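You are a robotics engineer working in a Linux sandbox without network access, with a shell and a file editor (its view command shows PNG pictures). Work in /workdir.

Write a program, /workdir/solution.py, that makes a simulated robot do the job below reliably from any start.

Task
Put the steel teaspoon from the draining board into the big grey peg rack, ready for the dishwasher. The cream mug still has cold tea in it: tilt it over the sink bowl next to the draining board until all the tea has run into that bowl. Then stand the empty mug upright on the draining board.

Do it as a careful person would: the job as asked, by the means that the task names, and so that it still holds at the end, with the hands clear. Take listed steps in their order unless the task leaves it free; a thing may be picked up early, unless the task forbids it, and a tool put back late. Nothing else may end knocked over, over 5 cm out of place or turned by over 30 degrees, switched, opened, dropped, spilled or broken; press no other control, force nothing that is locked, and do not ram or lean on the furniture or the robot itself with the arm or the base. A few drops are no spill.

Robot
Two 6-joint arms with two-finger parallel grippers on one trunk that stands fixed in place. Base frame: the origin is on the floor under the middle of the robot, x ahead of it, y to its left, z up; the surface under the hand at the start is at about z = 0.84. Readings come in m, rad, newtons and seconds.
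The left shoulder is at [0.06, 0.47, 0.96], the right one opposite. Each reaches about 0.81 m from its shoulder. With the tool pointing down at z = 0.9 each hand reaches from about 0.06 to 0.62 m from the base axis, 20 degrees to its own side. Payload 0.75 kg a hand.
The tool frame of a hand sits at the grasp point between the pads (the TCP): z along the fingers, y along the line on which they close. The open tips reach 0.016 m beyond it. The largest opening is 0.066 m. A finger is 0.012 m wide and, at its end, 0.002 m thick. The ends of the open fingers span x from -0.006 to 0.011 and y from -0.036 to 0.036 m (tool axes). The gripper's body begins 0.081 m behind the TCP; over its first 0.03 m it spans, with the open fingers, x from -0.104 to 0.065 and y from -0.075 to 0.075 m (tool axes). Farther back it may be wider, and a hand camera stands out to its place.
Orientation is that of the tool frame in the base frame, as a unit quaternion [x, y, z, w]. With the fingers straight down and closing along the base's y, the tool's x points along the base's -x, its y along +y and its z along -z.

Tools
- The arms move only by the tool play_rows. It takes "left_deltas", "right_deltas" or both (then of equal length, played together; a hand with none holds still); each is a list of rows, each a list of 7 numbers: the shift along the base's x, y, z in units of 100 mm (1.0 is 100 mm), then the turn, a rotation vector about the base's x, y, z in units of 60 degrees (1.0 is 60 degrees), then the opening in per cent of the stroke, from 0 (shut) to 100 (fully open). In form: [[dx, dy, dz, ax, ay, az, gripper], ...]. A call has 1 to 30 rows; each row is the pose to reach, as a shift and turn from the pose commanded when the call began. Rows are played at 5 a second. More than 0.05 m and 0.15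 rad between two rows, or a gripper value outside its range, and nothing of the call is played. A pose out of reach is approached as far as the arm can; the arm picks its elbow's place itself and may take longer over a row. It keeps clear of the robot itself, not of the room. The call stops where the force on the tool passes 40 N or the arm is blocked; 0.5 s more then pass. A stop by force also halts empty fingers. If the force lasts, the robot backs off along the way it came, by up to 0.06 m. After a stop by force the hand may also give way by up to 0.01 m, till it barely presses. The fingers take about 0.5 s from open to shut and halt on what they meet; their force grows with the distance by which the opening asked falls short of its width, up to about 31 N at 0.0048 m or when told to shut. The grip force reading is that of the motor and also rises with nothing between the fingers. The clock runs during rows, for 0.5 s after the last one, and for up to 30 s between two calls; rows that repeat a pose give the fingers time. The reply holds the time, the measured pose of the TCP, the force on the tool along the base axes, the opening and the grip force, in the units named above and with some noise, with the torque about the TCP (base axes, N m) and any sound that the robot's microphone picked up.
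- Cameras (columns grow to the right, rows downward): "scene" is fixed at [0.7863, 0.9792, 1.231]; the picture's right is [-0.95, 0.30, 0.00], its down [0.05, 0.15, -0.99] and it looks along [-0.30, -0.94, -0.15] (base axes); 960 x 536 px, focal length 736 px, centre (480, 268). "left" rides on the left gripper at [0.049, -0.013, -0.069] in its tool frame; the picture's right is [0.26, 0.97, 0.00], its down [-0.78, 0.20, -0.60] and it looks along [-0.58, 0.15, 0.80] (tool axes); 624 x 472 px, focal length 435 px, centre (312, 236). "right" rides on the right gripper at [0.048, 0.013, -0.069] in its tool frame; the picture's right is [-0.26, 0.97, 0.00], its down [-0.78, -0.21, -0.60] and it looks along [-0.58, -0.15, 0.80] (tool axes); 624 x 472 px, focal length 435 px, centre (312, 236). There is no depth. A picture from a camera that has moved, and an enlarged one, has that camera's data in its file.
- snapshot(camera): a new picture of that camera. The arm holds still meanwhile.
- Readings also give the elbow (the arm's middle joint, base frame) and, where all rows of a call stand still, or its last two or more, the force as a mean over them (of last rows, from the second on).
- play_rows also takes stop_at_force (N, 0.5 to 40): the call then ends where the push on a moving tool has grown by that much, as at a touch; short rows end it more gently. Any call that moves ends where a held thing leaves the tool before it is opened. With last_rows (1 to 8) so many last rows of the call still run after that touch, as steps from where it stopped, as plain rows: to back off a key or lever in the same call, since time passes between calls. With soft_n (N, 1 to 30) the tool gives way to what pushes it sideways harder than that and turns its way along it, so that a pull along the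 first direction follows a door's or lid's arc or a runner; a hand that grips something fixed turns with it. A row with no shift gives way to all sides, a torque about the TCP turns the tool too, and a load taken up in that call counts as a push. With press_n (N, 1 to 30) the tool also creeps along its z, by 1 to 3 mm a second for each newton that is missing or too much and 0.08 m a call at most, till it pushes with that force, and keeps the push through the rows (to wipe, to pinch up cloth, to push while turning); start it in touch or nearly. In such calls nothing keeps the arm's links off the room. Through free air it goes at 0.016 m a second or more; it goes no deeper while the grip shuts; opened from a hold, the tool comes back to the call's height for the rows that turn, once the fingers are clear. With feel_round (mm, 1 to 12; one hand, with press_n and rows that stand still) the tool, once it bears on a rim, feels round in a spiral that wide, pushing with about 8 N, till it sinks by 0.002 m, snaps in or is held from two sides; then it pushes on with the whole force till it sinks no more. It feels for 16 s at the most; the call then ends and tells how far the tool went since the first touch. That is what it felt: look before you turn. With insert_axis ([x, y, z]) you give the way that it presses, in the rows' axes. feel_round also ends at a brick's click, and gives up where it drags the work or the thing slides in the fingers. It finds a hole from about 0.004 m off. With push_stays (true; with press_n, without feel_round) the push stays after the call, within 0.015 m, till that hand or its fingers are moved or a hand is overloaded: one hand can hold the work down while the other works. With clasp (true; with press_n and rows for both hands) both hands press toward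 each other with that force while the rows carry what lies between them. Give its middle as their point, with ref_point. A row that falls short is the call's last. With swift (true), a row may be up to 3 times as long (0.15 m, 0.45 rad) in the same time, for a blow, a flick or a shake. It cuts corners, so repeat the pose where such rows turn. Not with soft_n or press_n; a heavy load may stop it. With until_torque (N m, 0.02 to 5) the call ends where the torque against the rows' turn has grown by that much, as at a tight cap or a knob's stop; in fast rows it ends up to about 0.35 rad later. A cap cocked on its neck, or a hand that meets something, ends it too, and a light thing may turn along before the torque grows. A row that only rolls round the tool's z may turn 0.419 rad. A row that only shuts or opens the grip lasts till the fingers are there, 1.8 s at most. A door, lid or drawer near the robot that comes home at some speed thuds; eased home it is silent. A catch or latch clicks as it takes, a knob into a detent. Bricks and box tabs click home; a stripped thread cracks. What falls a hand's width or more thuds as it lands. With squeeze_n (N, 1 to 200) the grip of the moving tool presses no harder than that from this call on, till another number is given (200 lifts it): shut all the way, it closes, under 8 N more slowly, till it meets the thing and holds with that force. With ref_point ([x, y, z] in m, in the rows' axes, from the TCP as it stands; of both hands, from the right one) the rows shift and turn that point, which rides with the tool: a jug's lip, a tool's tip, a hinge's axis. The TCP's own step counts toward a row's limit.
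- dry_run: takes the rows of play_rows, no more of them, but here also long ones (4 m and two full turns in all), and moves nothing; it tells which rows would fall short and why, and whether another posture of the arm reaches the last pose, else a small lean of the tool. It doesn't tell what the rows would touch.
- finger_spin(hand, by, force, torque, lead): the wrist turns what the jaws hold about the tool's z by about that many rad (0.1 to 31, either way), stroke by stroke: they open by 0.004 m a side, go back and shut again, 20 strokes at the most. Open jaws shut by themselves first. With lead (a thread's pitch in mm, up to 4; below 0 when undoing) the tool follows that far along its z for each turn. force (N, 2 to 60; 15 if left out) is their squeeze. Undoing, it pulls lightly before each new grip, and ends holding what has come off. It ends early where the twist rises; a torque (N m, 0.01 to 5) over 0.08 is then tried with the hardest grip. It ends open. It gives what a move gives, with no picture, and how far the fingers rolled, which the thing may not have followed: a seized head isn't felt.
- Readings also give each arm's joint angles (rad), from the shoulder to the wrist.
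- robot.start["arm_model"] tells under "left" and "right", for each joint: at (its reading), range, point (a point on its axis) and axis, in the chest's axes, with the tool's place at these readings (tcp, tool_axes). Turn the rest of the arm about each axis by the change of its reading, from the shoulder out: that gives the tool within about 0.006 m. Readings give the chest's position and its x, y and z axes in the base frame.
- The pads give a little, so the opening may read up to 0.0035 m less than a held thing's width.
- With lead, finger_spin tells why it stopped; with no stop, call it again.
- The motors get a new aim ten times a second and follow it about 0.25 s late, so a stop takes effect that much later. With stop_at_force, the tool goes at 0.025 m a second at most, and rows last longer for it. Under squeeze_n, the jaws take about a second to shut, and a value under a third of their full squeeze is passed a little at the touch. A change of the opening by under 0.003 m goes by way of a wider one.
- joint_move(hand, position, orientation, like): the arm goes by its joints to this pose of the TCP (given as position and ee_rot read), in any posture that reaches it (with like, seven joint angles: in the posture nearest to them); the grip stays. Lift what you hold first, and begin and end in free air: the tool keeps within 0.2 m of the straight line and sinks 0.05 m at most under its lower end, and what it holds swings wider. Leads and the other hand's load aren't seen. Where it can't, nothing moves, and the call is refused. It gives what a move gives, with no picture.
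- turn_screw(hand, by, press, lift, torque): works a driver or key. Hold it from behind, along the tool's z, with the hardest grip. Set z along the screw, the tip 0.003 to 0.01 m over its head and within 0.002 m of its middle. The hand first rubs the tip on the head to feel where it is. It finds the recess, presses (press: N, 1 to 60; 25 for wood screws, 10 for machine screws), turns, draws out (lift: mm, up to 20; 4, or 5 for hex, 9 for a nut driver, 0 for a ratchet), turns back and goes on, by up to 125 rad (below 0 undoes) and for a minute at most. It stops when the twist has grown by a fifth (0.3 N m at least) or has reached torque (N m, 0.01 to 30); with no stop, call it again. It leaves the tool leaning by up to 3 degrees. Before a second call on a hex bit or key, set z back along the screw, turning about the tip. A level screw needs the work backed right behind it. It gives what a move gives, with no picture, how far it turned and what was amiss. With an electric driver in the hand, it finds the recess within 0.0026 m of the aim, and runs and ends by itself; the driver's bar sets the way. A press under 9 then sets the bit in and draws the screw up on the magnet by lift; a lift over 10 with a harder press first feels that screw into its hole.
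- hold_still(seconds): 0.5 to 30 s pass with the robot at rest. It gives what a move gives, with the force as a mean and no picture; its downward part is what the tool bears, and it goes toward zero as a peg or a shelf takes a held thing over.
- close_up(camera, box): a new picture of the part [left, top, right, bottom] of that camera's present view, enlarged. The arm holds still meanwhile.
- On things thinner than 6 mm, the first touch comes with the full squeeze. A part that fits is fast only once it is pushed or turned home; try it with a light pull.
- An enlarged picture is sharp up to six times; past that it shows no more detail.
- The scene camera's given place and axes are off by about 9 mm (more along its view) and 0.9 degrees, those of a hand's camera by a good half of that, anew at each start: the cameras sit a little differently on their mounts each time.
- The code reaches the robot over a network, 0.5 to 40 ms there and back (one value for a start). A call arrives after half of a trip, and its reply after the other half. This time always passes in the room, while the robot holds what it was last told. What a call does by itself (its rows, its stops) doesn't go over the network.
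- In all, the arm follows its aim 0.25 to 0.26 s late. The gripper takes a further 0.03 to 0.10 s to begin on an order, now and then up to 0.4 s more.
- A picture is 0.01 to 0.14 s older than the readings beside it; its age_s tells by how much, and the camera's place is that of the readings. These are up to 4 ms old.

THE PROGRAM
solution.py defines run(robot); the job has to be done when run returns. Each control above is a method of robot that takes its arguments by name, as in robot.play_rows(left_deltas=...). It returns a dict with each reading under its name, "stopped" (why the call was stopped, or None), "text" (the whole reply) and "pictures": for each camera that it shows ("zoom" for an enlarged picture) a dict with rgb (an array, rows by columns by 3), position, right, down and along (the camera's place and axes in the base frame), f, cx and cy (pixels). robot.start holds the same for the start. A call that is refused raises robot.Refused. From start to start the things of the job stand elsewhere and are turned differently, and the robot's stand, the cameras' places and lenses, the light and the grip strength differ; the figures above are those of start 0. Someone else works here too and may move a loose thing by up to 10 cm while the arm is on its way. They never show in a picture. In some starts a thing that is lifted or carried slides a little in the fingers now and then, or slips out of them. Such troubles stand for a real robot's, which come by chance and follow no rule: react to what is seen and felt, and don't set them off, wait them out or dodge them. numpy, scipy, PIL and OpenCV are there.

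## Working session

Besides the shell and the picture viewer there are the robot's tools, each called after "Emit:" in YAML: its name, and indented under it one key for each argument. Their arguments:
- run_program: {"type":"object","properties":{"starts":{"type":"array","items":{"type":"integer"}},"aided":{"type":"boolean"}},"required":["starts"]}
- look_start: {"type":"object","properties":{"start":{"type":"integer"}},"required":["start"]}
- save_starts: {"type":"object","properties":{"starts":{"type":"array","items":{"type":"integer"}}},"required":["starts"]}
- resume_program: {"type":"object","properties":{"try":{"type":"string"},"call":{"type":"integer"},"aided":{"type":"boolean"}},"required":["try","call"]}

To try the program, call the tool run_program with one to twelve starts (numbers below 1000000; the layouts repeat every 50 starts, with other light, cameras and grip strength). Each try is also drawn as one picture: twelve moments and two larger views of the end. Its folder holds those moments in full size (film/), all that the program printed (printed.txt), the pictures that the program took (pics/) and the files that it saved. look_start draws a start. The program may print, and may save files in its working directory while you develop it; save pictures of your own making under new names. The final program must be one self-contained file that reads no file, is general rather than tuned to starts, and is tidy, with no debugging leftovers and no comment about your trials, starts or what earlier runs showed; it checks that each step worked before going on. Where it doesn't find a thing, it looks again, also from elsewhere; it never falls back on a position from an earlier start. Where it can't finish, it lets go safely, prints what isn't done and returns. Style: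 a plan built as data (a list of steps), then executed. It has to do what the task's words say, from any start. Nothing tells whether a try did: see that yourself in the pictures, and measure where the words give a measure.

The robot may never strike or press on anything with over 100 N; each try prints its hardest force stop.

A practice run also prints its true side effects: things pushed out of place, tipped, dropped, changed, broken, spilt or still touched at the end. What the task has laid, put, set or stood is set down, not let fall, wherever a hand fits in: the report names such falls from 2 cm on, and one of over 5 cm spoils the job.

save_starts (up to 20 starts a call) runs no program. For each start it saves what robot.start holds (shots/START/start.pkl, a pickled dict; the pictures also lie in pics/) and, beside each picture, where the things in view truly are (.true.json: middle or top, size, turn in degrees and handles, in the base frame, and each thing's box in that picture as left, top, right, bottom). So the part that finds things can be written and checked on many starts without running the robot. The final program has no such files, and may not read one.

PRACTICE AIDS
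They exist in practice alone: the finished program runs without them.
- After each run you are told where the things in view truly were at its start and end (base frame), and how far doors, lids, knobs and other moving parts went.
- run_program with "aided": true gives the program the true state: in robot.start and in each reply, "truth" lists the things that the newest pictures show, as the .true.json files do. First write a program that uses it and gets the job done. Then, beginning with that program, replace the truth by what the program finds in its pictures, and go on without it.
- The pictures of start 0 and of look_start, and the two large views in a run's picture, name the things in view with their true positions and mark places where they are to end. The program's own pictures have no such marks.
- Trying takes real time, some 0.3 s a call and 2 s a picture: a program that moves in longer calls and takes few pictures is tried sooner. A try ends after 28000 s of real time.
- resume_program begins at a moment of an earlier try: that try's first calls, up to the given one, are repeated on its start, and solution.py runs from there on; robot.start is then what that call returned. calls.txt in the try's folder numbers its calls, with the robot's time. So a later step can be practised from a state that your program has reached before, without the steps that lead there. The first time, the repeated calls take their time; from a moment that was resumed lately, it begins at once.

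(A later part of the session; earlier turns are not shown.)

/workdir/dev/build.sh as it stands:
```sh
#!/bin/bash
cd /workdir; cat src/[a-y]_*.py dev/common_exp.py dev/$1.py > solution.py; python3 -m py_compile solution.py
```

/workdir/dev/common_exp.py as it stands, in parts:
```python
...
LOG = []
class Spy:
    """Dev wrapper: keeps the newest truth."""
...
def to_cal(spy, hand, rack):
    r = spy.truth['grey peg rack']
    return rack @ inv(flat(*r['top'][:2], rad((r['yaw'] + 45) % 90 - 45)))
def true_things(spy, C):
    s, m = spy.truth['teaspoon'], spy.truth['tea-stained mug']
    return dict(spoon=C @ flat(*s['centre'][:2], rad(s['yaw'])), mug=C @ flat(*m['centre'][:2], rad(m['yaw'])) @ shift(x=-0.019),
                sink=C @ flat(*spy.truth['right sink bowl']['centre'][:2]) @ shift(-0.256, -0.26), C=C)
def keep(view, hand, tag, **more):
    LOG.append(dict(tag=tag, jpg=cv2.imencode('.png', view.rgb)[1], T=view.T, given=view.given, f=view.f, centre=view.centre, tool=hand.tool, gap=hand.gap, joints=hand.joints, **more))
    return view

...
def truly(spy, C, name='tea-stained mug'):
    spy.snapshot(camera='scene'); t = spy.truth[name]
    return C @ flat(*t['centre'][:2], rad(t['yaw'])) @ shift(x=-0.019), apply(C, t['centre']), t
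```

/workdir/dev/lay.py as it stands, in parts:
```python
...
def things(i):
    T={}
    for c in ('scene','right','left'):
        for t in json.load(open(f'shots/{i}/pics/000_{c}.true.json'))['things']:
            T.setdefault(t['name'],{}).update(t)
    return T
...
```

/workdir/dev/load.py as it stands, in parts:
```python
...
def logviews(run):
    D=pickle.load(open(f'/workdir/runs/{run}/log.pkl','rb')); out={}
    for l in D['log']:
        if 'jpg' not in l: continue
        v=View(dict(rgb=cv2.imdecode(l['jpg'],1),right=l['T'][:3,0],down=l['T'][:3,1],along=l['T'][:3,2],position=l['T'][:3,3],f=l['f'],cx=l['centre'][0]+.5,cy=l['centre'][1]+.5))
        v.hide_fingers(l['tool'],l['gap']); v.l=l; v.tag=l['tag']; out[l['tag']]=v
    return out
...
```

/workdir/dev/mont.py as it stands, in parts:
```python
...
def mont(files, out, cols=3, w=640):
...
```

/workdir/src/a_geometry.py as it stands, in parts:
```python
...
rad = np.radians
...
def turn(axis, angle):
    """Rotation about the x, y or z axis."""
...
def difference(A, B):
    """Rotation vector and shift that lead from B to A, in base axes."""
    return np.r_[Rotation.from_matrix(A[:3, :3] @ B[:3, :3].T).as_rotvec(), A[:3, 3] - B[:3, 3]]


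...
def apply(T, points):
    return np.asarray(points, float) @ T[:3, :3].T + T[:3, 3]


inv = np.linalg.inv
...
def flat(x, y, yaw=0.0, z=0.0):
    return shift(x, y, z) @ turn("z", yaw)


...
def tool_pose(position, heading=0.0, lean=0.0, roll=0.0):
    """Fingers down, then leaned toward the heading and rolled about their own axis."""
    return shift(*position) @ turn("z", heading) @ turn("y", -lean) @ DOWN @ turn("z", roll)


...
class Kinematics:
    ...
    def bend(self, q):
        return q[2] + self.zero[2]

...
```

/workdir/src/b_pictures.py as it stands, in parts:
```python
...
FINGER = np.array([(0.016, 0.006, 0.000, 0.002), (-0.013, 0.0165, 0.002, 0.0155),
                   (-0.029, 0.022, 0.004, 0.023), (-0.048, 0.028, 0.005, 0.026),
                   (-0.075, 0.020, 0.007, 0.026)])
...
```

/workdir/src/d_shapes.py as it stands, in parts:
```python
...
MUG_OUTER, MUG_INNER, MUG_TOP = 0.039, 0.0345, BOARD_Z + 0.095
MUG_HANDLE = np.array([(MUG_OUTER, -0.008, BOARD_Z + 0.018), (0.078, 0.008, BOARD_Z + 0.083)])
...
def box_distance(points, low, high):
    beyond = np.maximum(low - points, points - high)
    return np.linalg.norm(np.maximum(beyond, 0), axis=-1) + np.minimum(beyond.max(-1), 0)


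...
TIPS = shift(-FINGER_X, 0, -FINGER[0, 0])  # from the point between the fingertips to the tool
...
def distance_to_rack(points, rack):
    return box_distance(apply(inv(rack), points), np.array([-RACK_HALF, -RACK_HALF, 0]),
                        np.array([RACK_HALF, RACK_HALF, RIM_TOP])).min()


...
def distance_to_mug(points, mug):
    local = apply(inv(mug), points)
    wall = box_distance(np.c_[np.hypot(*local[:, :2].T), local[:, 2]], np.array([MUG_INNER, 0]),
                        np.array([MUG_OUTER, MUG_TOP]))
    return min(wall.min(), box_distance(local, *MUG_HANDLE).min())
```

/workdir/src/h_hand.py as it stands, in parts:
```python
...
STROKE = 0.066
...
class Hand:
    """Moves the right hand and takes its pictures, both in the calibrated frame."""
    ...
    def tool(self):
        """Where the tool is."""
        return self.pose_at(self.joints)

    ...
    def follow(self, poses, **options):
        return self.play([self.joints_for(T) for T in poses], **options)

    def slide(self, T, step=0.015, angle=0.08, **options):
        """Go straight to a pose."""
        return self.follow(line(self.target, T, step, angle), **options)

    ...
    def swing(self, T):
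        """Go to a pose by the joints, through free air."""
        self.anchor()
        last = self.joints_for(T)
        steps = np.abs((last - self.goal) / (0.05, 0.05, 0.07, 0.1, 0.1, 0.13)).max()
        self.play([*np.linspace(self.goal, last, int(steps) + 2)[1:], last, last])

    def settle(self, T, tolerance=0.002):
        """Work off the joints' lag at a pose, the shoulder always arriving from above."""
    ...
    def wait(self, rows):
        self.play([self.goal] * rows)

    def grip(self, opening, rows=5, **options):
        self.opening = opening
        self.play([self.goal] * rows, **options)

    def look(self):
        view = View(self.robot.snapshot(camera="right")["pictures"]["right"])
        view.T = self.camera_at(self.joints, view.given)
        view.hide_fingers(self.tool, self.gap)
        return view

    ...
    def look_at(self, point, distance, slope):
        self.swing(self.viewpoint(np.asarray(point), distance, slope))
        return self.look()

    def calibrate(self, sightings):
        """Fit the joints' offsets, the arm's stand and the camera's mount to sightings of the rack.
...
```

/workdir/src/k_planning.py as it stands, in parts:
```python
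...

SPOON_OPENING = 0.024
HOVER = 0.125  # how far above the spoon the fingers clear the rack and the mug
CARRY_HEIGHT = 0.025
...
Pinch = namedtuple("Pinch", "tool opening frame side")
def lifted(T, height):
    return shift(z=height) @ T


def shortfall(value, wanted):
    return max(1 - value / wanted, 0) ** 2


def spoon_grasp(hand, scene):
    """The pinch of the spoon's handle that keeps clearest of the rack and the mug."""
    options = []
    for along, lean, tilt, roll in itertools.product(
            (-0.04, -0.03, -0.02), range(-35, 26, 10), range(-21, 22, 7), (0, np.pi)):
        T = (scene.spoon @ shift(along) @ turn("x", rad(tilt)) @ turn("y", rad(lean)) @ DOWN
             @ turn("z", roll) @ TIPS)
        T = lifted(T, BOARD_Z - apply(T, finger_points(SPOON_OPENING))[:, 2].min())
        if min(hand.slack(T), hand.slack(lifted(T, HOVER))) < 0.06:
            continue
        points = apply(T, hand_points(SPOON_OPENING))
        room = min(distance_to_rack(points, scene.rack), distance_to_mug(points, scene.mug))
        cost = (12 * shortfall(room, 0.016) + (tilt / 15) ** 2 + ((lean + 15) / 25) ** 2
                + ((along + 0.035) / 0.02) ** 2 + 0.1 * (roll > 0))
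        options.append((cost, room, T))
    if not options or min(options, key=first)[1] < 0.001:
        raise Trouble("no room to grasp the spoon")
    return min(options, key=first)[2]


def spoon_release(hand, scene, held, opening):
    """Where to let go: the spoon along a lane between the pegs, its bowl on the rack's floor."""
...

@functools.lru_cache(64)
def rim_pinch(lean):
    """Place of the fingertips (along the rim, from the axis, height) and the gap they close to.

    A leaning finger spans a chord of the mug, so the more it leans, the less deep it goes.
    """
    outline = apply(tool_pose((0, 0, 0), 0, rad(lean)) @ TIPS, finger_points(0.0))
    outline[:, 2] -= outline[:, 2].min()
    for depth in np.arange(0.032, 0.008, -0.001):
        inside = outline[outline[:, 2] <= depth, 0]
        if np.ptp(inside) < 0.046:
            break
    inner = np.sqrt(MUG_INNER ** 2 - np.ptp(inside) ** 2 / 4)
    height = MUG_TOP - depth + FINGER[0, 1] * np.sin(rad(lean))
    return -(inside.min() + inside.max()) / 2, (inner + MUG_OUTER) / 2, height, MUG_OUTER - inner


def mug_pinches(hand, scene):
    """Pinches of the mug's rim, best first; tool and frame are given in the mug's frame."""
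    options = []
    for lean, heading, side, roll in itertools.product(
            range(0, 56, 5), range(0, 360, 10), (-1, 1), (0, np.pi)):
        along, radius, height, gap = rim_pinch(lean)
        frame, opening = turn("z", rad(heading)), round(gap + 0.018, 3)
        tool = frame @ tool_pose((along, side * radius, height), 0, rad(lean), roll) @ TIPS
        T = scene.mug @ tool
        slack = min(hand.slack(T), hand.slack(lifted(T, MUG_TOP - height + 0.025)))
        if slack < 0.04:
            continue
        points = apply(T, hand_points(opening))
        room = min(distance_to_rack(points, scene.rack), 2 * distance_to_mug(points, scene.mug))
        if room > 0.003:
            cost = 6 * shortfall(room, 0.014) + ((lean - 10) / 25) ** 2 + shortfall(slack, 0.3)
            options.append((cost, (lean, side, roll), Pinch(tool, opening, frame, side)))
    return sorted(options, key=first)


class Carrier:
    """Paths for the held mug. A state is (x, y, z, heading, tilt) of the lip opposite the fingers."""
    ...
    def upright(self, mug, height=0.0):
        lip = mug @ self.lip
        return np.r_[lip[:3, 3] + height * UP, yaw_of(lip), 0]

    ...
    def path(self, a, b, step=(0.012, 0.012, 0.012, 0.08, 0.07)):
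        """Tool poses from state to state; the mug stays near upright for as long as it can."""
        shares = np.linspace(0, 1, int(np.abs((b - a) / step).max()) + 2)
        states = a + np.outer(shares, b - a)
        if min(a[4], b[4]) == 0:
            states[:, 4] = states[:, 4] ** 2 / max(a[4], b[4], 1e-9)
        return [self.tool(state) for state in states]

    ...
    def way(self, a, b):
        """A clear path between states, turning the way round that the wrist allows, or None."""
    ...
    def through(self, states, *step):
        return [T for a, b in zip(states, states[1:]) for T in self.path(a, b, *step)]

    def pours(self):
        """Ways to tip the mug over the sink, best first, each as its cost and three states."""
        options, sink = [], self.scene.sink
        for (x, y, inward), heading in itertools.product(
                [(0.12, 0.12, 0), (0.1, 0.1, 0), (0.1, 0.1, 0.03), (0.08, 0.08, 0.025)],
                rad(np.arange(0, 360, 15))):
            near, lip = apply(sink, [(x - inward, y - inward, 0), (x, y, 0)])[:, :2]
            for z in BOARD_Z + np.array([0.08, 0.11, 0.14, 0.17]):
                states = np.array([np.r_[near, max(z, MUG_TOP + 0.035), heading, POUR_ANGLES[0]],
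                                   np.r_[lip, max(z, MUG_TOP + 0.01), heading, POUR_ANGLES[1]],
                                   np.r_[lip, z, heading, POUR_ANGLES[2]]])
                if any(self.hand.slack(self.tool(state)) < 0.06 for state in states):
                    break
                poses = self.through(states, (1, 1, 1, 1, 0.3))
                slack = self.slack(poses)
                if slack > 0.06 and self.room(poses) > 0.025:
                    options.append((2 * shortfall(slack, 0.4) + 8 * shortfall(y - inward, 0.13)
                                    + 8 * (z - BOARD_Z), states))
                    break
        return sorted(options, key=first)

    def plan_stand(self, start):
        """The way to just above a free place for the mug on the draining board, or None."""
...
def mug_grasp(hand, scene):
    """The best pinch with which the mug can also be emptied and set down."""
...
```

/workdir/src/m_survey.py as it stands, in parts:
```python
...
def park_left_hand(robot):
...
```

View /workdir/dev/m1.png

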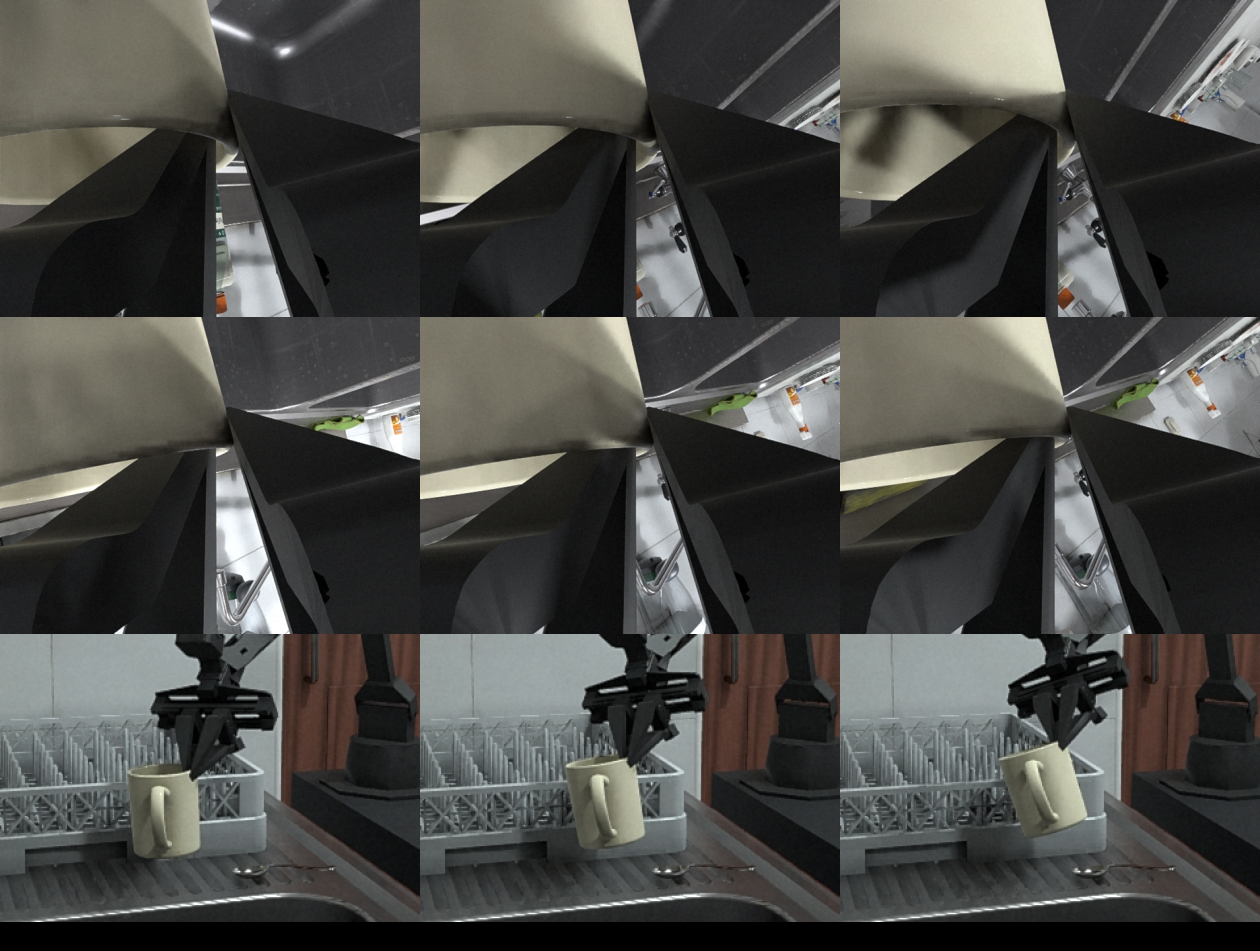

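View /workdir/runs/016_start0/film/11_143s.png

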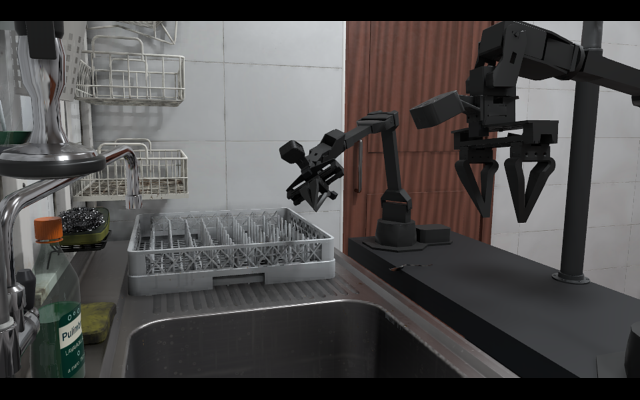

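```bash
cd /workdir; cat > dev/e4.py <<'E'
def run(robot):
    spy = Spy(robot); hand = Hand(spy)
    park_left_hand(spy)
    rack = calibrate(hand); C = to_cal(spy, hand, rack)
    for k, (lean, depth, along) in enumerate([(25, .034, .008), (40, .028, .012), (50, .024, .015), (55, .018, .014), (40, .02, .009)]):
      try:
        mug, c, t = truly(spy, C); side = 1
        frame = flat(*mug[:2, 3], rad(50))
        height = MUG_TOP - depth + 0.006 * np.sin(rad(lean))
        T = frame @ tool_pose((along, side * 0.0385, height), 0, rad(lean)) @ TIPS
        pinch = Pinch(inv(mug) @ T, 0.026, inv(mug) @ frame, side); car = Carrier(hand, NS(rack=rack), pinch)
        up = depth + 0.03; ref = []
        hand.swing(lifted(T, up)); hand.grip(0.026, 2); hand.settle(lifted(T, up - 0.02)); hand.slide(T, 0.005); hand.settle(T)
        def say(tag):
            _, c, t = truly(spy, C); G = hand.tool @ inv(T); p = apply(inv(G @ frame), c) * 1000
            ref.append(p); print(tag, ','.join(f'{x:.0f}' for x in p - ref[0]), f"y{t['yaw']:.0f} t{t['tilt']}", f'g{hand.gap * 1000:.1f}', end=' | ')
        print('\n', lean, depth, (difference(hand.tool, T)[3:] * 1000).round(), end=' '); say('dn')
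        hand.grip(0, 7); say('shut')
        a = car.upright(mug, 0.04); hand.slide(car.tool(a), 0.006); say('up')
        b = a + (-0.08, 0, 0.02, 0, 0); hand.follow(car.path(a, b)); say('mv')
        c = b + (0, 0, 0, 0, rad(38)); hand.follow(car.path(b, c)); say('38'); hand.follow(car.path(c, a)); hand.wait(10); say('back')
        hand.settle(lifted(T, 0.015)); hand.slide(lifted(T, -0.002), 0.003); hand.grip(0.026, 5)
        hand.slide(lifted(T, up), 0.008)
      except Trouble as e:
        print('TROUBLE', e); break
    print('grip', hand.reply['right_grip_force'])
E
dev/build.sh e4
```

```text
(no output)
```

Emit:
run_program:
  starts: [0,50,2]
  aided: true

```text
start 0: the program ran to its end; ended at 231 s after 158 calls; force stops 0; side effects: none; picture: runs/017_start0/film.png
truly, at the start (base frame, m): teaspoon middle [0.387, -0.077, 0.846], turned 5.0 degrees; grey peg rack top [0.624, -0.416, 0.852], turned -90.0 degrees; tea-stained mug middle [0.569, -0.076, 0.887], turned 75.0 degrees; right sink bowl middle [0.604, 0.239, 0.69], turned -90.0 degrees; draining board top [0.59, -0.35, 0.84], turned -90.0 degrees; grey peg rack middle [0.624, -0.416, 0.891], turned -90.0 degrees
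truly, at the end (base frame, m): teaspoon middle [0.387, -0.077, 0.846], turned 5.0 degrees; tea-stained mug middle [0.589, -0.022, 0.886], turned 99.0 degrees; right sink bowl middle [0.604, 0.239, 0.69], turned -90.0 degrees; green-backed sponge middle [0.938, -0.035, 1.025]; steel wool scourer middle [0.935, -0.008, 1.049], turned -90.0 degrees; worn yellow sponge middle [0.932, 0.026, 0.862]; grey peg rack middle [0.624, -0.416, 0.891], turned -90.0 degrees
calib [0.2 0.1 0.2 0.5 0.4 0.2 0.2] [ 0.   0.3 -0.1 -0.9 -2.5 -7.6] [-3.4  1.3  7.2]

 25 0.034 [-1. -1. -0.] dn 0,0,0 y75 t0 g25.8 | shut 0,3,1 y75 t1 g5.4 | up -0,3,2 y75 t0 g5.1 | mv -0,4,0 y75 t1 g5.1 | 38 0,3,-0 y70 t36 g5.1 | back 3,3,1 y75 t5 g4.4 | 
 40 0.028 [1. 0. 1.] dn 0,0,0 y77 t0 g26.5 | shut 0,4,1 y77 t1 g7.5 | up 1,4,1 y77 t1 g7.5 | mv 1,4,-0 y77 t1 g7.5 | 38 1,4,-1 y72 t37 g7.5 | back 2,4,0 y77 t1 g7.1 | 
 50 0.024 [ 0. -0.  1.] dn 0,0,0 y79 t0 g25.8 | shut -2,2,2 y77 t3 g9.2 | up 2,4,1 y81 t3 g8.5 | mv 2,5,-0 y81 t3 g8.5 | 38 3,4,-0 y75 t37 g8.2 | back 5,5,0 y83 t5 g7.8 | 
 55 0.018 [ 1. -0.  0.] dn 0,0,0 y84 t0 g25.8 | shut -1,1,1 y82 t2 g8.5 | up 11,5,2 y94 t10 g5.4 | mv 12,5,1 y94 t10 g5.4 | 38 11,0,2 y86 t34 g5.1 | back 12,1,3 y95 t12 g5.1 | 
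 40 0.02 [ 0.  1. -1.] dn 0,0,0 y100 t4 g26.2 | shut -0,0,0 y99 t4 g5.4 | up 0,2,-1 y99 t3 g5.4 | mv -0,2,-0 y99 t3 g5.4 | 38 0,2,-2 y93 t36 g5.4 | back 0,2,-1 y99 t2 g5.4 | grip 0.0

start 50: the program ran to its end; ended at 223 s after 151 calls; force stops 0; side effects: none; picture: runs/017_start50/film.png
truly, at the start (base frame, m): teaspoon middle [0.387, -0.077, 0.846], turned 5.0 degrees; grey peg rack top [0.624, -0.416, 0.852], turned -90.0 degrees; tea-stained mug middle [0.569, -0.076, 0.887], turned 75.0 degrees; right sink bowl middle [0.604, 0.239, 0.69], turned -90.0 degrees; draining board top [0.59, -0.35, 0.84], turned -90.0 degrees; grey peg rack middle [0.624, -0.416, 0.891], turned -90.0 degrees
truly, at the end (base frame, m): teaspoon middle [0.387, -0.077, 0.846], turned 5.0 degrees; tea-stained mug middle [0.574, -0.03, 0.886], turned 99.0 degrees; right sink bowl middle [0.604, 0.239, 0.69], turned -90.0 degrees; draining board top [0.59, -0.35, 0.84], turned -90.0 degrees; green-backed sponge middle [0.938, -0.035, 1.025]; steel wool scourer middle [0.935, -0.008, 1.049], turned -90.0 degrees; worn yellow sponge middle [0.932, 0.026, 0.862]; grey peg rack middle [0.624, -0.416, 0.891], turned -90.0 degrees
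calib [0.1 0.1 0.3 0.7 0.7 0.3 0.3] [ 0.   0.4 -0.2 -0.9 -2.6 -7.9] [ 4.4 -3.7 -2.2]

 25 0.034 [-0.  1.  1.] dn 0,0,0 y75 t0 g26.1 | shut 0,4,3 y75 t1 g5.5 | up 0,4,2 y75 t1 g5.5 | mv 1,4,2 y75 t1 g5.5 | 38 0,4,1 y70 t37 g5.5 | back 1,5,1 y75 t1 g5.5 | 
 40 0.028 [-0. -1.  1.] dn 0,0,0 y75 t0 g25.5 | shut -2,2,2 y72 t3 g7.8 | up 1,4,0 y75 t3 g6.7 | mv 0,4,0 y75 t3 g6.7 | 38 0,4,-0 y69 t38 g6.7 | back 1,4,0 y75 t4 g6.7 | 
 50 0.024 [1. 0. 2.] dn 0,0,0 y76 t0 g25.8 | shut -2,3,2 y75 t3 g9.3 | up 3,6,-0 y79 t4 g8.4 | mv 3,7,-1 y80 t4 g8.1 | 38 3,5,-2 y73 t38 g8.1 | back 5,6,-1 y81 t5 g8.1 | 
 55 0.018 [ 2.  0. -0.] dn 0,0,0 y86 t0 g25.8 | shut -1,1,1 y82 t2 g8.7 | up 10,9,-1 y93 t12 g6.4 | mv 10,9,-1 y93 t12 g6.4 | 38 11,1,2 y86 t35 g5.2 | back 10,1,2 y95 t10 g5.2 | 
 40 0.02 [0. 1. 1.] dn 0,0,0 y99 t0 g26.1 | shut 0,2,0 y100 t2 g5.5 | up 1,4,1 y100 t2 g5.5 | mv 0,4,-0 y99 t2 g5.5 | 38 1,3,-1 y93 t36 g5.5 | back 1,4,-1 y99 t1 g5.5 | grip 0.1

start 2: the program ran to its end; ended at 226 s after 156 calls; force stops 0; side effects: none; picture: runs/017_start2/film.png
truly, at the start (base frame, m): teaspoon middle [0.33, -0.082, 0.846], turned -68.0 degrees; grey peg rack top [0.556, -0.416, 0.852], turned -90.0 degrees; tea-stained mug middle [0.54, -0.094, 0.887], turned 92.0 degrees; right sink bowl middle [0.554, 0.239, 0.69], turned -90.0 degrees; draining board top [0.54, -0.35, 0.84], turned -90.0 degrees; grey peg rack middle [0.556, -0.416, 0.891], turned -90.0 degrees
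truly, at the end (base frame, m): teaspoon middle [0.33, -0.082, 0.846], turned -68.0 degrees; grey peg rack top [0.556, -0.416, 0.852], turned -90.0 degrees; tea-stained mug middle [0.563, -0.049, 0.887], turned 119.0 degrees; right sink bowl middle [0.554, 0.239, 0.69], turned -90.0 degrees; green-backed sponge middle [0.888, -0.035, 1.025]; steel wool scourer middle [0.885, -0.008, 1.049], turned -90.0 degrees; worn yellow sponge middle [0.882, 0.026, 0.862]; grey peg rack middle [0.556, -0.416, 0.891], turned -90.0 degrees; washing-up liquid middle [0.889, 0.231, 0.97], turned -104.0 degrees
calib [0.3 0.1 0.2 0.3 0.5 0.3 0.1] [ 0.  -0.   0.3 -2.7  1.5 -0.9] [-2.9  0.5  4.7]

 25 0.034 [0. 1. 1.] dn 0,0,0 y92 t0 g26.1 | shut -0,2,2 y92 t3 g6.3 | up 1,2,1 y92 t3 g6.3 | mv 1,2,1 y92 t3 g6.3 | 38 2,0,3 y90 t31 g6.0 | back 2,1,3 y95 t6 g5.7 | 
 40 0.028 [ 0.  1. -1.] dn 0,0,0 y95 t0 g25.8 | shut -1,2,2 y91 t3 g8.1 | up 6,4,1 y100 t9 g5.4 | mv 6,5,1 y101 t9 g5.4 | 38 7,4,1 y91 t37 g5.4 | back 6,4,1 y101 t10 g5.4 | 
 50 0.024 [1. 1. 1.] dn 0,0,0 y113 t0 g26.4 | shut 0,-0,1 y99 t2 g9.9 | up 8,0,-1 y104 t5 g7.5 | mv 8,1,-0 y105 t5 g7.5 | 38 9,-0,-0 y97 t37 g7.5 | back 8,1,-1 y105 t5 g7.5 | 
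 55 0.018 [-1.  0.  1.] dn 0,0,0 y113 t0 g26.4 | shut -2,1,1 y107 t3 g8.4 | up 3,3,0 y112 t4 g7.5 | mv 6,3,0 y115 t7 g6.9 | 38 8,-2,3 y112 t30 g6.0 | back 10,0,2 y120 t11 g5.4 | 
 40 0.02 [-1.  1.  1.] dn 0,0,0 y123 t2 g26.7 | shut -0,-2,0 y116 t3 g6.3 | up 3,1,-2 y117 t1 g6.0 | mv 3,2,-2 y117 t1 g6.0 | 38 3,-1,-2 y112 t36 g5.7 | back 3,1,-1 y118 t2 g5.7 | grip 0.1
```

```bash
cd /workdir; python3 - <<'E'
import json
for c in ('scene','right'):
    d=json.load(open(f'shots/0/pics/000_{c}.true.json')); print([k for k in d])
    for t in d['things']:
        if t['name'] in('tea-stained mug','teaspoon','right sink bowl','draining board') and c=='scene': print(t)
s=open('src/k_planning.py').read()
old=s[s.index('@functools.lru_cache(64)\ndef rim_pinch'):s.index('def mug_pinches')]
new='''def rim_pinch(lean):
    """Place of the fingertips: along the rim, from the axis, and their height.

    A leaning finger spans a chord of the mug, so the more it leans, the less deep it goes.
    """
    width = 2 * FINGER[0, 1]
    depth = min((RIM_CHORD - width * np.cos(lean)) / max(np.tan(lean), 1e-3), RIM_DEPTH)
    return depth * np.tan(lean) / 2, RIM_MIDDLE, MUG_TOP - depth + width / 2 * np.sin(lean)


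'''
s=s.replace(old,new)
s=s.replace("along, radius, height, gap = rim_pinch(lean)\n        frame, opening = turn(\"z\", rad(heading)), round(gap + 0.018, 3)","along, radius, height = rim_pinch(rad(lean))\n        frame, opening = turn(\"z\", rad(heading)), MUG_OPENING")
s=s.replace("SPOON_OPENING = 0.024\n","SPOON_OPENING, MUG_OPENING = 0.024, 0.024\nRIM_CHORD, RIM_DEPTH, RIM_MIDDLE = 0.026, 0.035, 0.036\n")
s=s.replace("room = min(distance_to_rack(points, scene.rack), 2 * distance_to_mug(points, scene.mug))","room = min(distance_to_rack(points, scene.rack),\n                   2 * box_distance(apply(inv(scene.mug), points), *MUG_HANDLE).min())")
s=s.replace("+ shortfall(slack, 0.3)\n            options.append((cost, (lean","+ 3 * shortfall(slack, 0.5)\n            options.append((cost, (lean")
s=s.replace("2 * shortfall(slack, 0.4) + 8","4 * shortfall(slack, 0.5) + 8")
open('src/k_planning.py','w').write(s)
E
cat > dev/e2.py <<'E'
def run(robot):
    spy = Spy(robot); hand = Hand(spy); ref = []
    def say(tag, name, reset=False):
        _, c, t = truly(spy, C, name); p = apply(inv(hand.tool), c) * 1000
        if reset: ref[:] = [p]
        print(tag, ','.join(f'{x:.0f}' for x in p - ref[0]), f"z{c[2]:.3f} t{t['tilt']} g{hand.gap * 1000:.1f}", end=' | ')
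    try:
        park_left_hand(spy)
        rack = calibrate(hand)
        C = to_cal(spy, hand, rack); sc = NS(rack=rack, **true_things(spy, C))
        S, M = 'teaspoon', 'tea-stained mug'
        T = spoon_grasp(hand, sc)
        hand.swing(lifted(T, HOVER + 0.02)); hand.grip(SPOON_OPENING, 2)
        hand.slide(lifted(T, 0.06)); hand.slide(lifted(T, 0.015)); hand.settle(lifted(T, 0.015))
        hand.slide(lifted(T, 0.0005), 0.003); hand.wait(2); print('dz', round(1000 * (hand.tool[2, 3] - T[2, 3]), 1), end=' '); say('low', S, True)
        hand.grip(0, 6); say('shut', S); keep(hand.look(), hand, 'spoon shut')
        held = inv(hand.tool) @ sc.spoon
        hand.slide(lifted(hand.target, 0.03), 0.008); say('up3', S)
        hand.slide(lifted(T, HOVER + 0.02)); say('up', S); keep(hand.look(), hand, 'spoon up', held=held)
        R = spoon_release(hand, sc, held, 0.016)
        hand.swing(lifted(R, 0.11)); hand.settle(lifted(R, 0.075)); say('over', S); keep(hand.look(), hand, 'spoon over', held=held)
        hand.slide(lifted(R, 0.02), 0.008); hand.settle(lifted(R, 0.02))
        hand.slide(R, 0.003); say('in', S)
        hand.grip(0.016, 4)
        hand.slide(lifted(R, 0.14), 0.008); hand.grip(STROKE, 2)
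        v = hand.look_at(apply(R @ held, (0, 0, 0.846)), 0.25, (0, 0)); keep(v, hand, 'racked', spoon=R @ held, rack=rack, truth=dict(spy.truth[S]), C=C)
        print('racked', spy.truth[S]['foot_top_z'], spy.truth[S]['tilt'])
        spy.snapshot(camera='scene'); sc = NS(rack=rack, **true_things(spy, C))
        pinch, states = mug_grasp(hand, sc); T = sc.mug @ pinch.tool; car = Carrier(hand, sc, pinch)
        up = MUG_TOP + 0.025 - (T @ inv(TIPS))[2, 3]
        print('lean', np.degrees(np.arccos(-T[2, 2])).round(), 'side', pinch.side, end=' ')
        hand.swing(lifted(T, up)); hand.grip(pinch.opening, 2); hand.settle(lifted(T, up - 0.015))
        hand.slide(T, 0.005); hand.settle(T); say('down', M, True)
        hand.grip(0, 7); say('shut', M); keep(hand.look(), hand, 'mug shut', C=C, truth=dict(spy.truth[M]), held=inv(pinch.tool))
        start = car.upright(sc.mug, CARRY_HEIGHT)
        hand.slide(car.tool(start), 0.005); say('up', M)
        hand.follow(car.way(start, states[0])); say('30', M)
        hand.follow(car.path(*states[:2])); say('50', M)
        poses = car.path(*states[1:], (1, 1, 1, 1, rad(2)))
        for j in range(0, len(poses), 6):
            hand.follow(poses[j:j + 6]); say(f'p{j}', M); keep(hand.look(), hand, f'pour{j}', C=C, truth=dict(spy.truth[M]), held=inv(pinch.tool))
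            if 'ound' in hand.reply['text']: print(hand.reply['text'][-100:])
        hand.wait(10); say('115', M)
        hand.follow(car.through(states[::-1])); say('b30', M); way = car.plan_stand(states[0])
        hand.follow(way); hand.settle(way[-1]); say('over', M); keep(hand.look(), hand, 'mug over', C=C, truth=dict(spy.truth[M]), held=inv(pinch.tool))
        hand.slide(lifted(way[-1], -CARRY_HEIGHT - 0.003), 0.002); say('set', M)
        hand.grip(pinch.opening, 5)
        hand.slide(lifted(hand.target, up + 0.01), 0.008); hand.grip(STROKE, 2); say('end', M)
        v = hand.look_at(apply(C, spy.truth[M]['centre']), 0.25, (0, 0)); keep(v, hand, 'empty', C=C, truth=dict(spy.truth[M]), rack=rack)
    except Trouble as e:
        print('TROUBLE', e, hand.arm.bend(hand.joints).round(2))
    pickle.dump(dict(log=LOG), open('log.pkl', 'wb'))
E
sed -i "/print('calib'/d" src/m_survey.py; dev/build.sh e2
```

```text
['time_s', 'things']
{'name': 'teaspoon', 'centre': [0.387, -0.077, 0.846], 'size': [0.14, 0.029, 0.014], 'yaw': 5.0, 'tilt': 1, 'foot_top_z': [0.838, 0.854], 'handles': [[0.367, -0.079, 0.845]], 'box': [477, 396, 556, 407]}
{'name': 'tea-stained mug', 'centre': [0.569, -0.076, 0.887], 'size': [0.116, 0.078, 0.095], 'yaw': 75.0, 'tilt': 0, 'foot_top_z': [0.84, 0.935], 'handles': [[0.582, -0.024, 0.895]], 'box': [378, 343, 432, 418]}
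{'name': 'right sink bowl', 'centre': [0.604, 0.239, 0.69], 'size': [0.524, 0.513, 0.296], 'yaw': -90.0, 'tilt': 0, 'foot_top_z': [0.542, 0.838], 'box': [181, 417, 705, 536]}
{'name': 'draining board', 'top': [0.59, -0.35, 0.84], 'size': [0.6, 0.44], 'yaw': -90.0}
['time_s', 'things']
```

Emit:
run_program:
  starts: [0,2,5]
  aided: true

```text
start 0: the program ran to its end; ended at 105 s after 70 calls; force stops 1, the hardest at 40 N; side effects: stained mug is still touched; picture: runs/018_start0/film.png
truly, at the start (base frame, m): teaspoon middle [0.387, -0.077, 0.846], turned 5.0 degrees; grey peg rack top [0.624, -0.416, 0.852], turned -90.0 degrees; tea-stained mug middle [0.569, -0.076, 0.887], turned 75.0 degrees; right sink bowl middle [0.604, 0.239, 0.69], turned -90.0 degrees; draining board top [0.59, -0.35, 0.84], turned -90.0 degrees; grey peg rack middle [0.624, -0.416, 0.891], turned -90.0 degrees
truly, at the end (base frame, m): teaspoon middle [0.389, -0.074, 0.846], turned 7.0 degrees; tea-stained mug middle [0.49, 0.063, 0.899], turned 178.0 degrees; right sink bowl middle [0.604, 0.239, 0.69], turned -90.0 degrees; worn yellow sponge middle [0.932, 0.026, 0.862]; steel wool scourer middle [0.935, -0.008, 1.049], turned -90.0 degrees; green-backed sponge middle [0.938, -0.035, 1.025]
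dz 0.7 low 0,0,0 z0.846 t1 g24.1 | shut -1,3,0 z0.846 t2 g0.0 | up3 8,2,32 z0.846 t5 g0.0 | up 39,2,143 z0.846 t5 g0.0 | over 164,165,83 z0.846 t5 g0.0 | in 155,167,8 z0.846 t5 g0.0 | racked [0.837, 0.856] 5
lean 40.0 side -1 down 0,0,0 z0.887 t0 g23.8 | shut 1,-2,-1 z0.887 t0 g6.5 | up 2,-3,0 z0.900 t3 g6.5 | 30 -3,-3,6 z0.928 t32 g5.8 | TROUBLE stopped in row 4 (right hand): the force on the tool passed its limit at 40 N (the readings are from after the stop); the commanded pose is now the measured one 0.68

start 2: the program ran to its end; ended at 97 s after 62 calls; force stops 0; side effects: none; picture: runs/018_start2/film.png
truly, at the start (base frame, m): teaspoon middle [0.33, -0.082, 0.846], turned -68.0 degrees; grey peg rack top [0.556, -0.416, 0.852], turned -90.0 degrees; tea-stained mug middle [0.54, -0.094, 0.887], turned 92.0 degrees; right sink bowl middle [0.554, 0.239, 0.69], turned -90.0 degrees; draining board top [0.54, -0.35, 0.84], turned -90.0 degrees; grey peg rack middle [0.556, -0.416, 0.891], turned -90.0 degrees
truly, at the end (base frame, m): teaspoon middle [0.329, -0.083, 0.846], turned -68.0 degrees; grey peg rack top [0.554, -0.417, 0.852], turned -90.0 degrees; tea-stained mug middle [0.523, -0.075, 0.887], turned 89.0 degrees; right sink bowl middle [0.554, 0.239, 0.69], turned -90.0 degrees; grey peg rack middle [0.554, -0.417, 0.891], turned -90.0 degrees; green-backed sponge middle [0.888, -0.035, 1.025]; worn yellow sponge middle [0.882, 0.026, 0.862]; steel wool scourer middle [0.885, -0.008, 1.049], turned -90.0 degrees
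dz 3.7 low 0,0,0 z0.846 t1 g24.3 | shut -0,-0,-1 z0.846 t4 g0.0 | up3 7,-2,28 z0.846 t5 g0.0 | up 35,-4,138 z0.846 t5 g0.0 | over 260,-201,71 z0.846 t5 g0.0 | in 253,-203,-2 z0.846 t5 g0.0 | racked [0.837, 0.856] 5
lean 30.0 side 1 down 0,0,0 z0.887 t0 g23.7 | shut -0,-2,-1 z0.888 t1 g5.1 | up -0,-2,-0 z0.901 t2 g5.1 | TROUBLE stopped in row 9 (right hand): the held thing left the tool; the commanded pose is now the measured one 0.97

start 5: the program ran to its end; ended at 107 s after 66 calls; force stops 1, the hardest at 40 N; side effects: stained mug is still touched; picture: runs/018_start5/film.png
truly, at the start (base frame, m): teaspoon middle [0.32, -0.109, 0.847], turned -90.0 degrees; grey peg rack top [0.534, -0.433, 0.852], turned -90.0 degrees; tea-stained mug middle [0.417, -0.083, 0.887], turned 18.0 degrees; right sink bowl middle [0.554, 0.239, 0.69], turned -90.0 degrees; draining board top [0.54, -0.35, 0.84], turned -90.0 degrees; grey peg rack middle [0.534, -0.433, 0.891], turned -90.0 degrees
truly, at the end (base frame, m): tea-stained mug middle [0.381, 0.135, 0.907], turned 29.0 degrees; right sink bowl middle [0.554, 0.239, 0.69], turned -90.0 degrees; draining board top [0.54, -0.35, 0.84], turned -90.0 degrees
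dz 0.6 low 0,0,0 z0.847 t0 g24.0 | shut -0,1,-0 z0.847 t5 g0.0 | up3 5,-7,29 z0.847 t5 g0.0 | up 35,-34,136 z0.847 t5 g0.0 | over 252,-189,72 z0.847 t5 g0.0 | in 246,-184,-0 z0.847 t5 g0.0 | racked [0.839, 0.855] 5
lean 30.0 side 1 down 0,0,0 z0.887 t0 g24.0 | shut 0,1,-2 z0.888 t0 g5.8 | up 0,1,-0 z0.905 t1 g5.8 | 30 0,1,-2 z0.936 t30 g5.8 | TROUBLE stopped in row 4 (right hand): the force on the tool passed its limit at 40 N (the readings are from after the stop); the commanded pose is now the measured one 0.65
```

```bash
cd /workdir; cat > dev/t25.py <<'E'
exec(open('/workdir/dev/load.py').read())
ims=[]
for s in (0,2,5):
    V=logviews(f'018_start{s}'); v=V['spoon shut']; ims.append(cv2.resize(v.rgb[20:260,180:500,::-1],None,fx=2,fy=2))
for s,k in ((0,1),(2,-1),(5,-1)):
    F=sorted(glob.glob(f'runs/018_start{s}/film/*.png')); ims.append(cv2.imread(F[-1]))
mont(ims,'dev/m1.png',3,520)
E
python3 dev/t25.py; tail -5 runs/018_start2/calls.txt
```

```text
58 93.4 s snapshot
59 93.4 s snapshot
60 95.1 s play_rows
61 95.1 s snapshot
62 97.3 s play_rows
```

View /workdir/dev/m1.png

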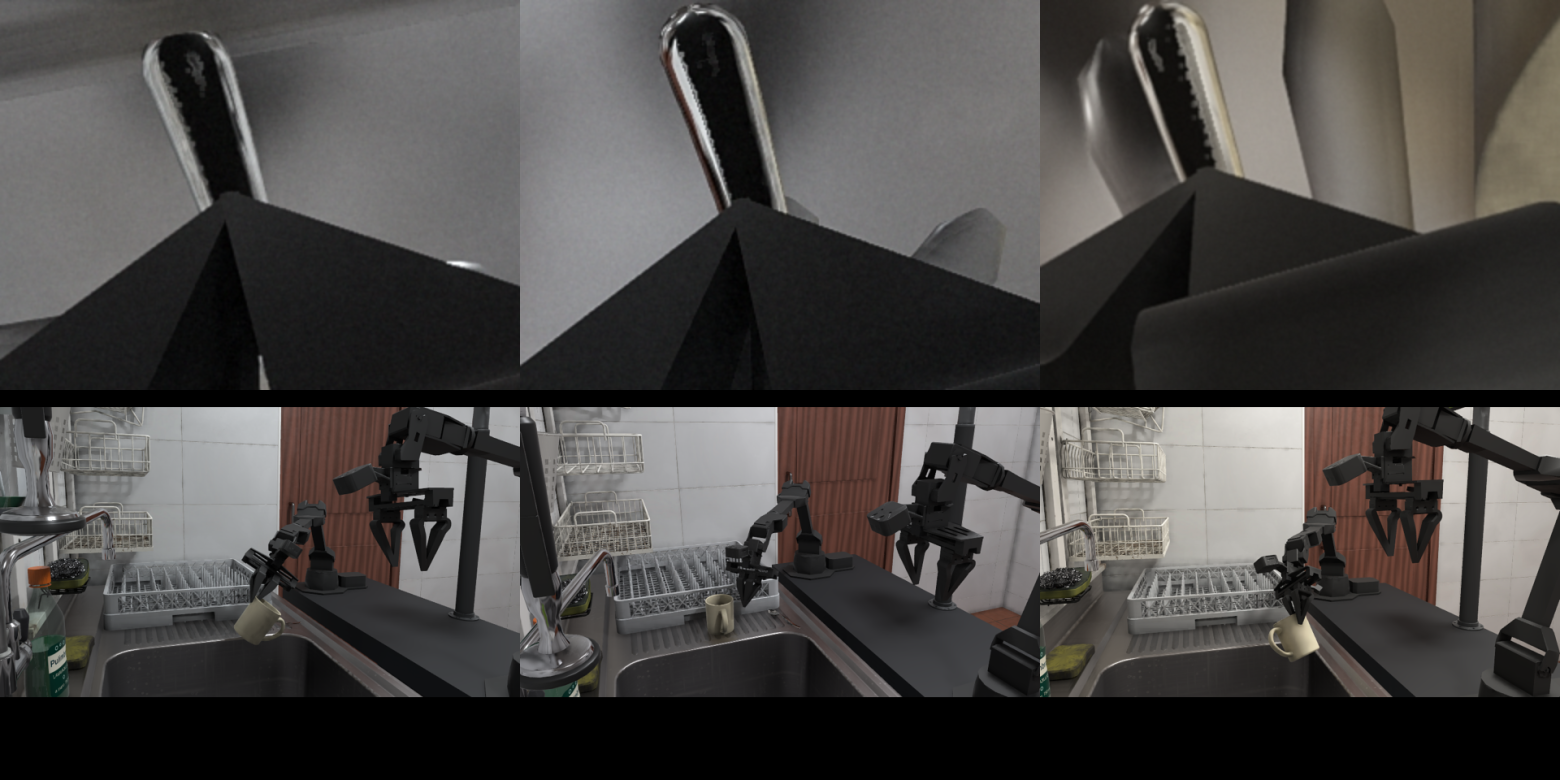

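```bash
cd /workdir; cat > dev/t26.py <<'E'
exec(open('/workdir/dev/load.py').read())
for s in range(40):
    t=things(s); m=t['tea-stained mug']; a=np.array(m['centre'][:2])-0.019*np.array([np.cos(rad(m['yaw'])),np.sin(rad(m['yaw']))]); k=np.array(t['right sink bowl']['centre'][:2])-(.256,.26)
    print(f"{s}:{np.hypot(*(a-(0.06,-0.47))):.2f}/{np.hypot(*(k+0.08-(0.06,-0.47))):.2f}",end='  ')
E
python3 dev/t26.py
cat > dev/e5.py <<'E'
def run(robot):
    spy = Spy(robot); hand = Hand(spy); ref = []
    def say(tag, name, reset=False):
        _, c, t = truly(spy, C, name); p = apply(inv(hand.tool), c) * 1000
        if reset: ref[:] = [p]
        print(tag, ','.join(f'{x:.0f}' for x in p - ref[0]).replace('-0', '0'), f"z{1000 * c[2] - 840:.0f} t{t['tilt']} g{hand.gap * 1000:.1f} F{np.linalg.norm(hand.reply['right_contact_force']):.0f}", end=' | ')
    try:
        park_left_hand(spy)
        rack = calibrate(hand)
        C = to_cal(spy, hand, rack); sc = NS(rack=rack, **true_things(spy, C))
        S, M = 'teaspoon', 'tea-stained mug'
        T = spoon_grasp(hand, sc)
        hand.swing(lifted(T, HOVER + 0.02)); hand.grip(SPOON_OPENING, 2)
        hand.slide(lifted(T, 0.015)); hand.settle(lifted(T, 0.015)); zs = []
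        for d in (0.004, 0.001, -0.002, -0.005, -0.008):
            hand.slide(lifted(T, d), 0.003); zs.append(f"{1000 * (hand.tool[2, 3] - T[2, 3]):.1f}/{hand.reply['right_contact_force'][2]:.0f}")
        print(*zs); say('low', S, True)
        hand.grip(0, 6); say('shut', S); keep(hand.look(), hand, 'spoon shut')
        held = inv(hand.tool) @ sc.spoon
        hand.slide(lifted(T, 0.03), 0.008); say('up3', S)
        hand.slide(lifted(T, HOVER + 0.02)); say('up', S); keep(hand.look(), hand, 'spoon up', held=held)
        R = spoon_release(hand, sc, held, 0.016)
        hand.swing(lifted(R, 0.11)); hand.settle(lifted(R, 0.075)); say('over', S); keep(hand.look(), hand, 'spoon over', held=held)
        hand.slide(lifted(R, 0.02), 0.008); hand.settle(lifted(R, 0.02))
        hand.slide(R, 0.003); say('in', S)
        hand.grip(0.016, 4)
        hand.slide(lifted(R, 0.14), 0.008); hand.grip(STROKE, 2)
        v = hand.look_at(apply(R @ held, (0, 0, 0.846)), 0.25, (0, 0)); keep(v, hand, 'racked', spoon=R @ held, rack=rack, truth=dict(spy.truth[S]), C=C)
        print('racked', spy.truth[S]['foot_top_z'], spy.truth[S]['tilt'])
    except Trouble as e:
        print('TROUBLE', e, hand.arm.bend(hand.joints).round(2)); hand.grip(0.016, 2); hand.slide(lifted(hand.target, 0.12))
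    for attempt in range(2):
      try:
        spy.snapshot(camera='scene'); sc = NS(rack=rack, **true_things(spy, C))
        pinch = next(p for c, k, p in mug_pinches(hand, sc) if k[0] == 25); T = sc.mug @ pinch.tool; car = Carrier(hand, sc, pinch)
        up = MUG_TOP + 0.025 - (T @ inv(TIPS))[2, 3]
        hand.swing(lifted(T, up)); hand.grip(pinch.opening, 2); hand.settle(lifted(T, up - 0.015))
        hand.slide(T, 0.005); hand.settle(T); print('bend', hand.arm.bend(hand.joints).round(2), end=' '); say('down', M, True)
        hand.grip(0, 7); say('shut', M)
        a = car.upright(sc.mug, 0.035); b = np.r_[apply(sc.sink, (0.09, -0.06, 0))[:2], a[2:]]
        hand.slide(car.tool(a), 0.005); say('up', M)
        for k in range(3):
            hand.follow(car.path(a, b)); say('b', M); hand.follow(car.path(b, a)); say('a', M)
        hand.slide(T, 0.004); hand.grip(pinch.opening, 4); hand.slide(lifted(T, up)); break
      except Trouble as e:
        print('TROUBLE', e, hand.arm.bend(hand.joints).round(2)); hand.grip(0.024, 2); hand.slide(lifted(hand.target, 0.06))
    pickle.dump(dict(log=LOG), open('log.pkl', 'wb'))
E
dev/build.sh e5
```

```text
0:0.63/0.64  1:0.65/0.64  2:0.60/0.62  3:0.69/0.71  4:0.74/0.71  5:0.51/0.62  6:0.61/0.60  7:0.67/0.69  8:0.59/0.62  9:0.61/0.64  10:0.65/0.64  11:0.59/0.64  12:0.54/0.57  13:0.51/0.57  14:0.67/0.69  15:0.62/0.64  16:0.69/0.71  17:0.58/0.60  18:0.64/0.60  19:0.61/0.62  20:0.57/0.60  21:0.64/0.64  22:0.69/0.69  23:0.56/0.66  24:0.63/0.69  25:0.60/0.66  26:0.59/0.64  27:0.62/0.64  28:0.58/0.60  29:0.70/0.69  30:0.64/0.69  31:0.63/0.60  32:0.59/0.62  33:0.55/0.62  34:0.57/0.64  35:0.71/0.71  36:0.59/0.64  37:0.56/0.60  38:0.58/0.64  39:0.54/0.62  
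```

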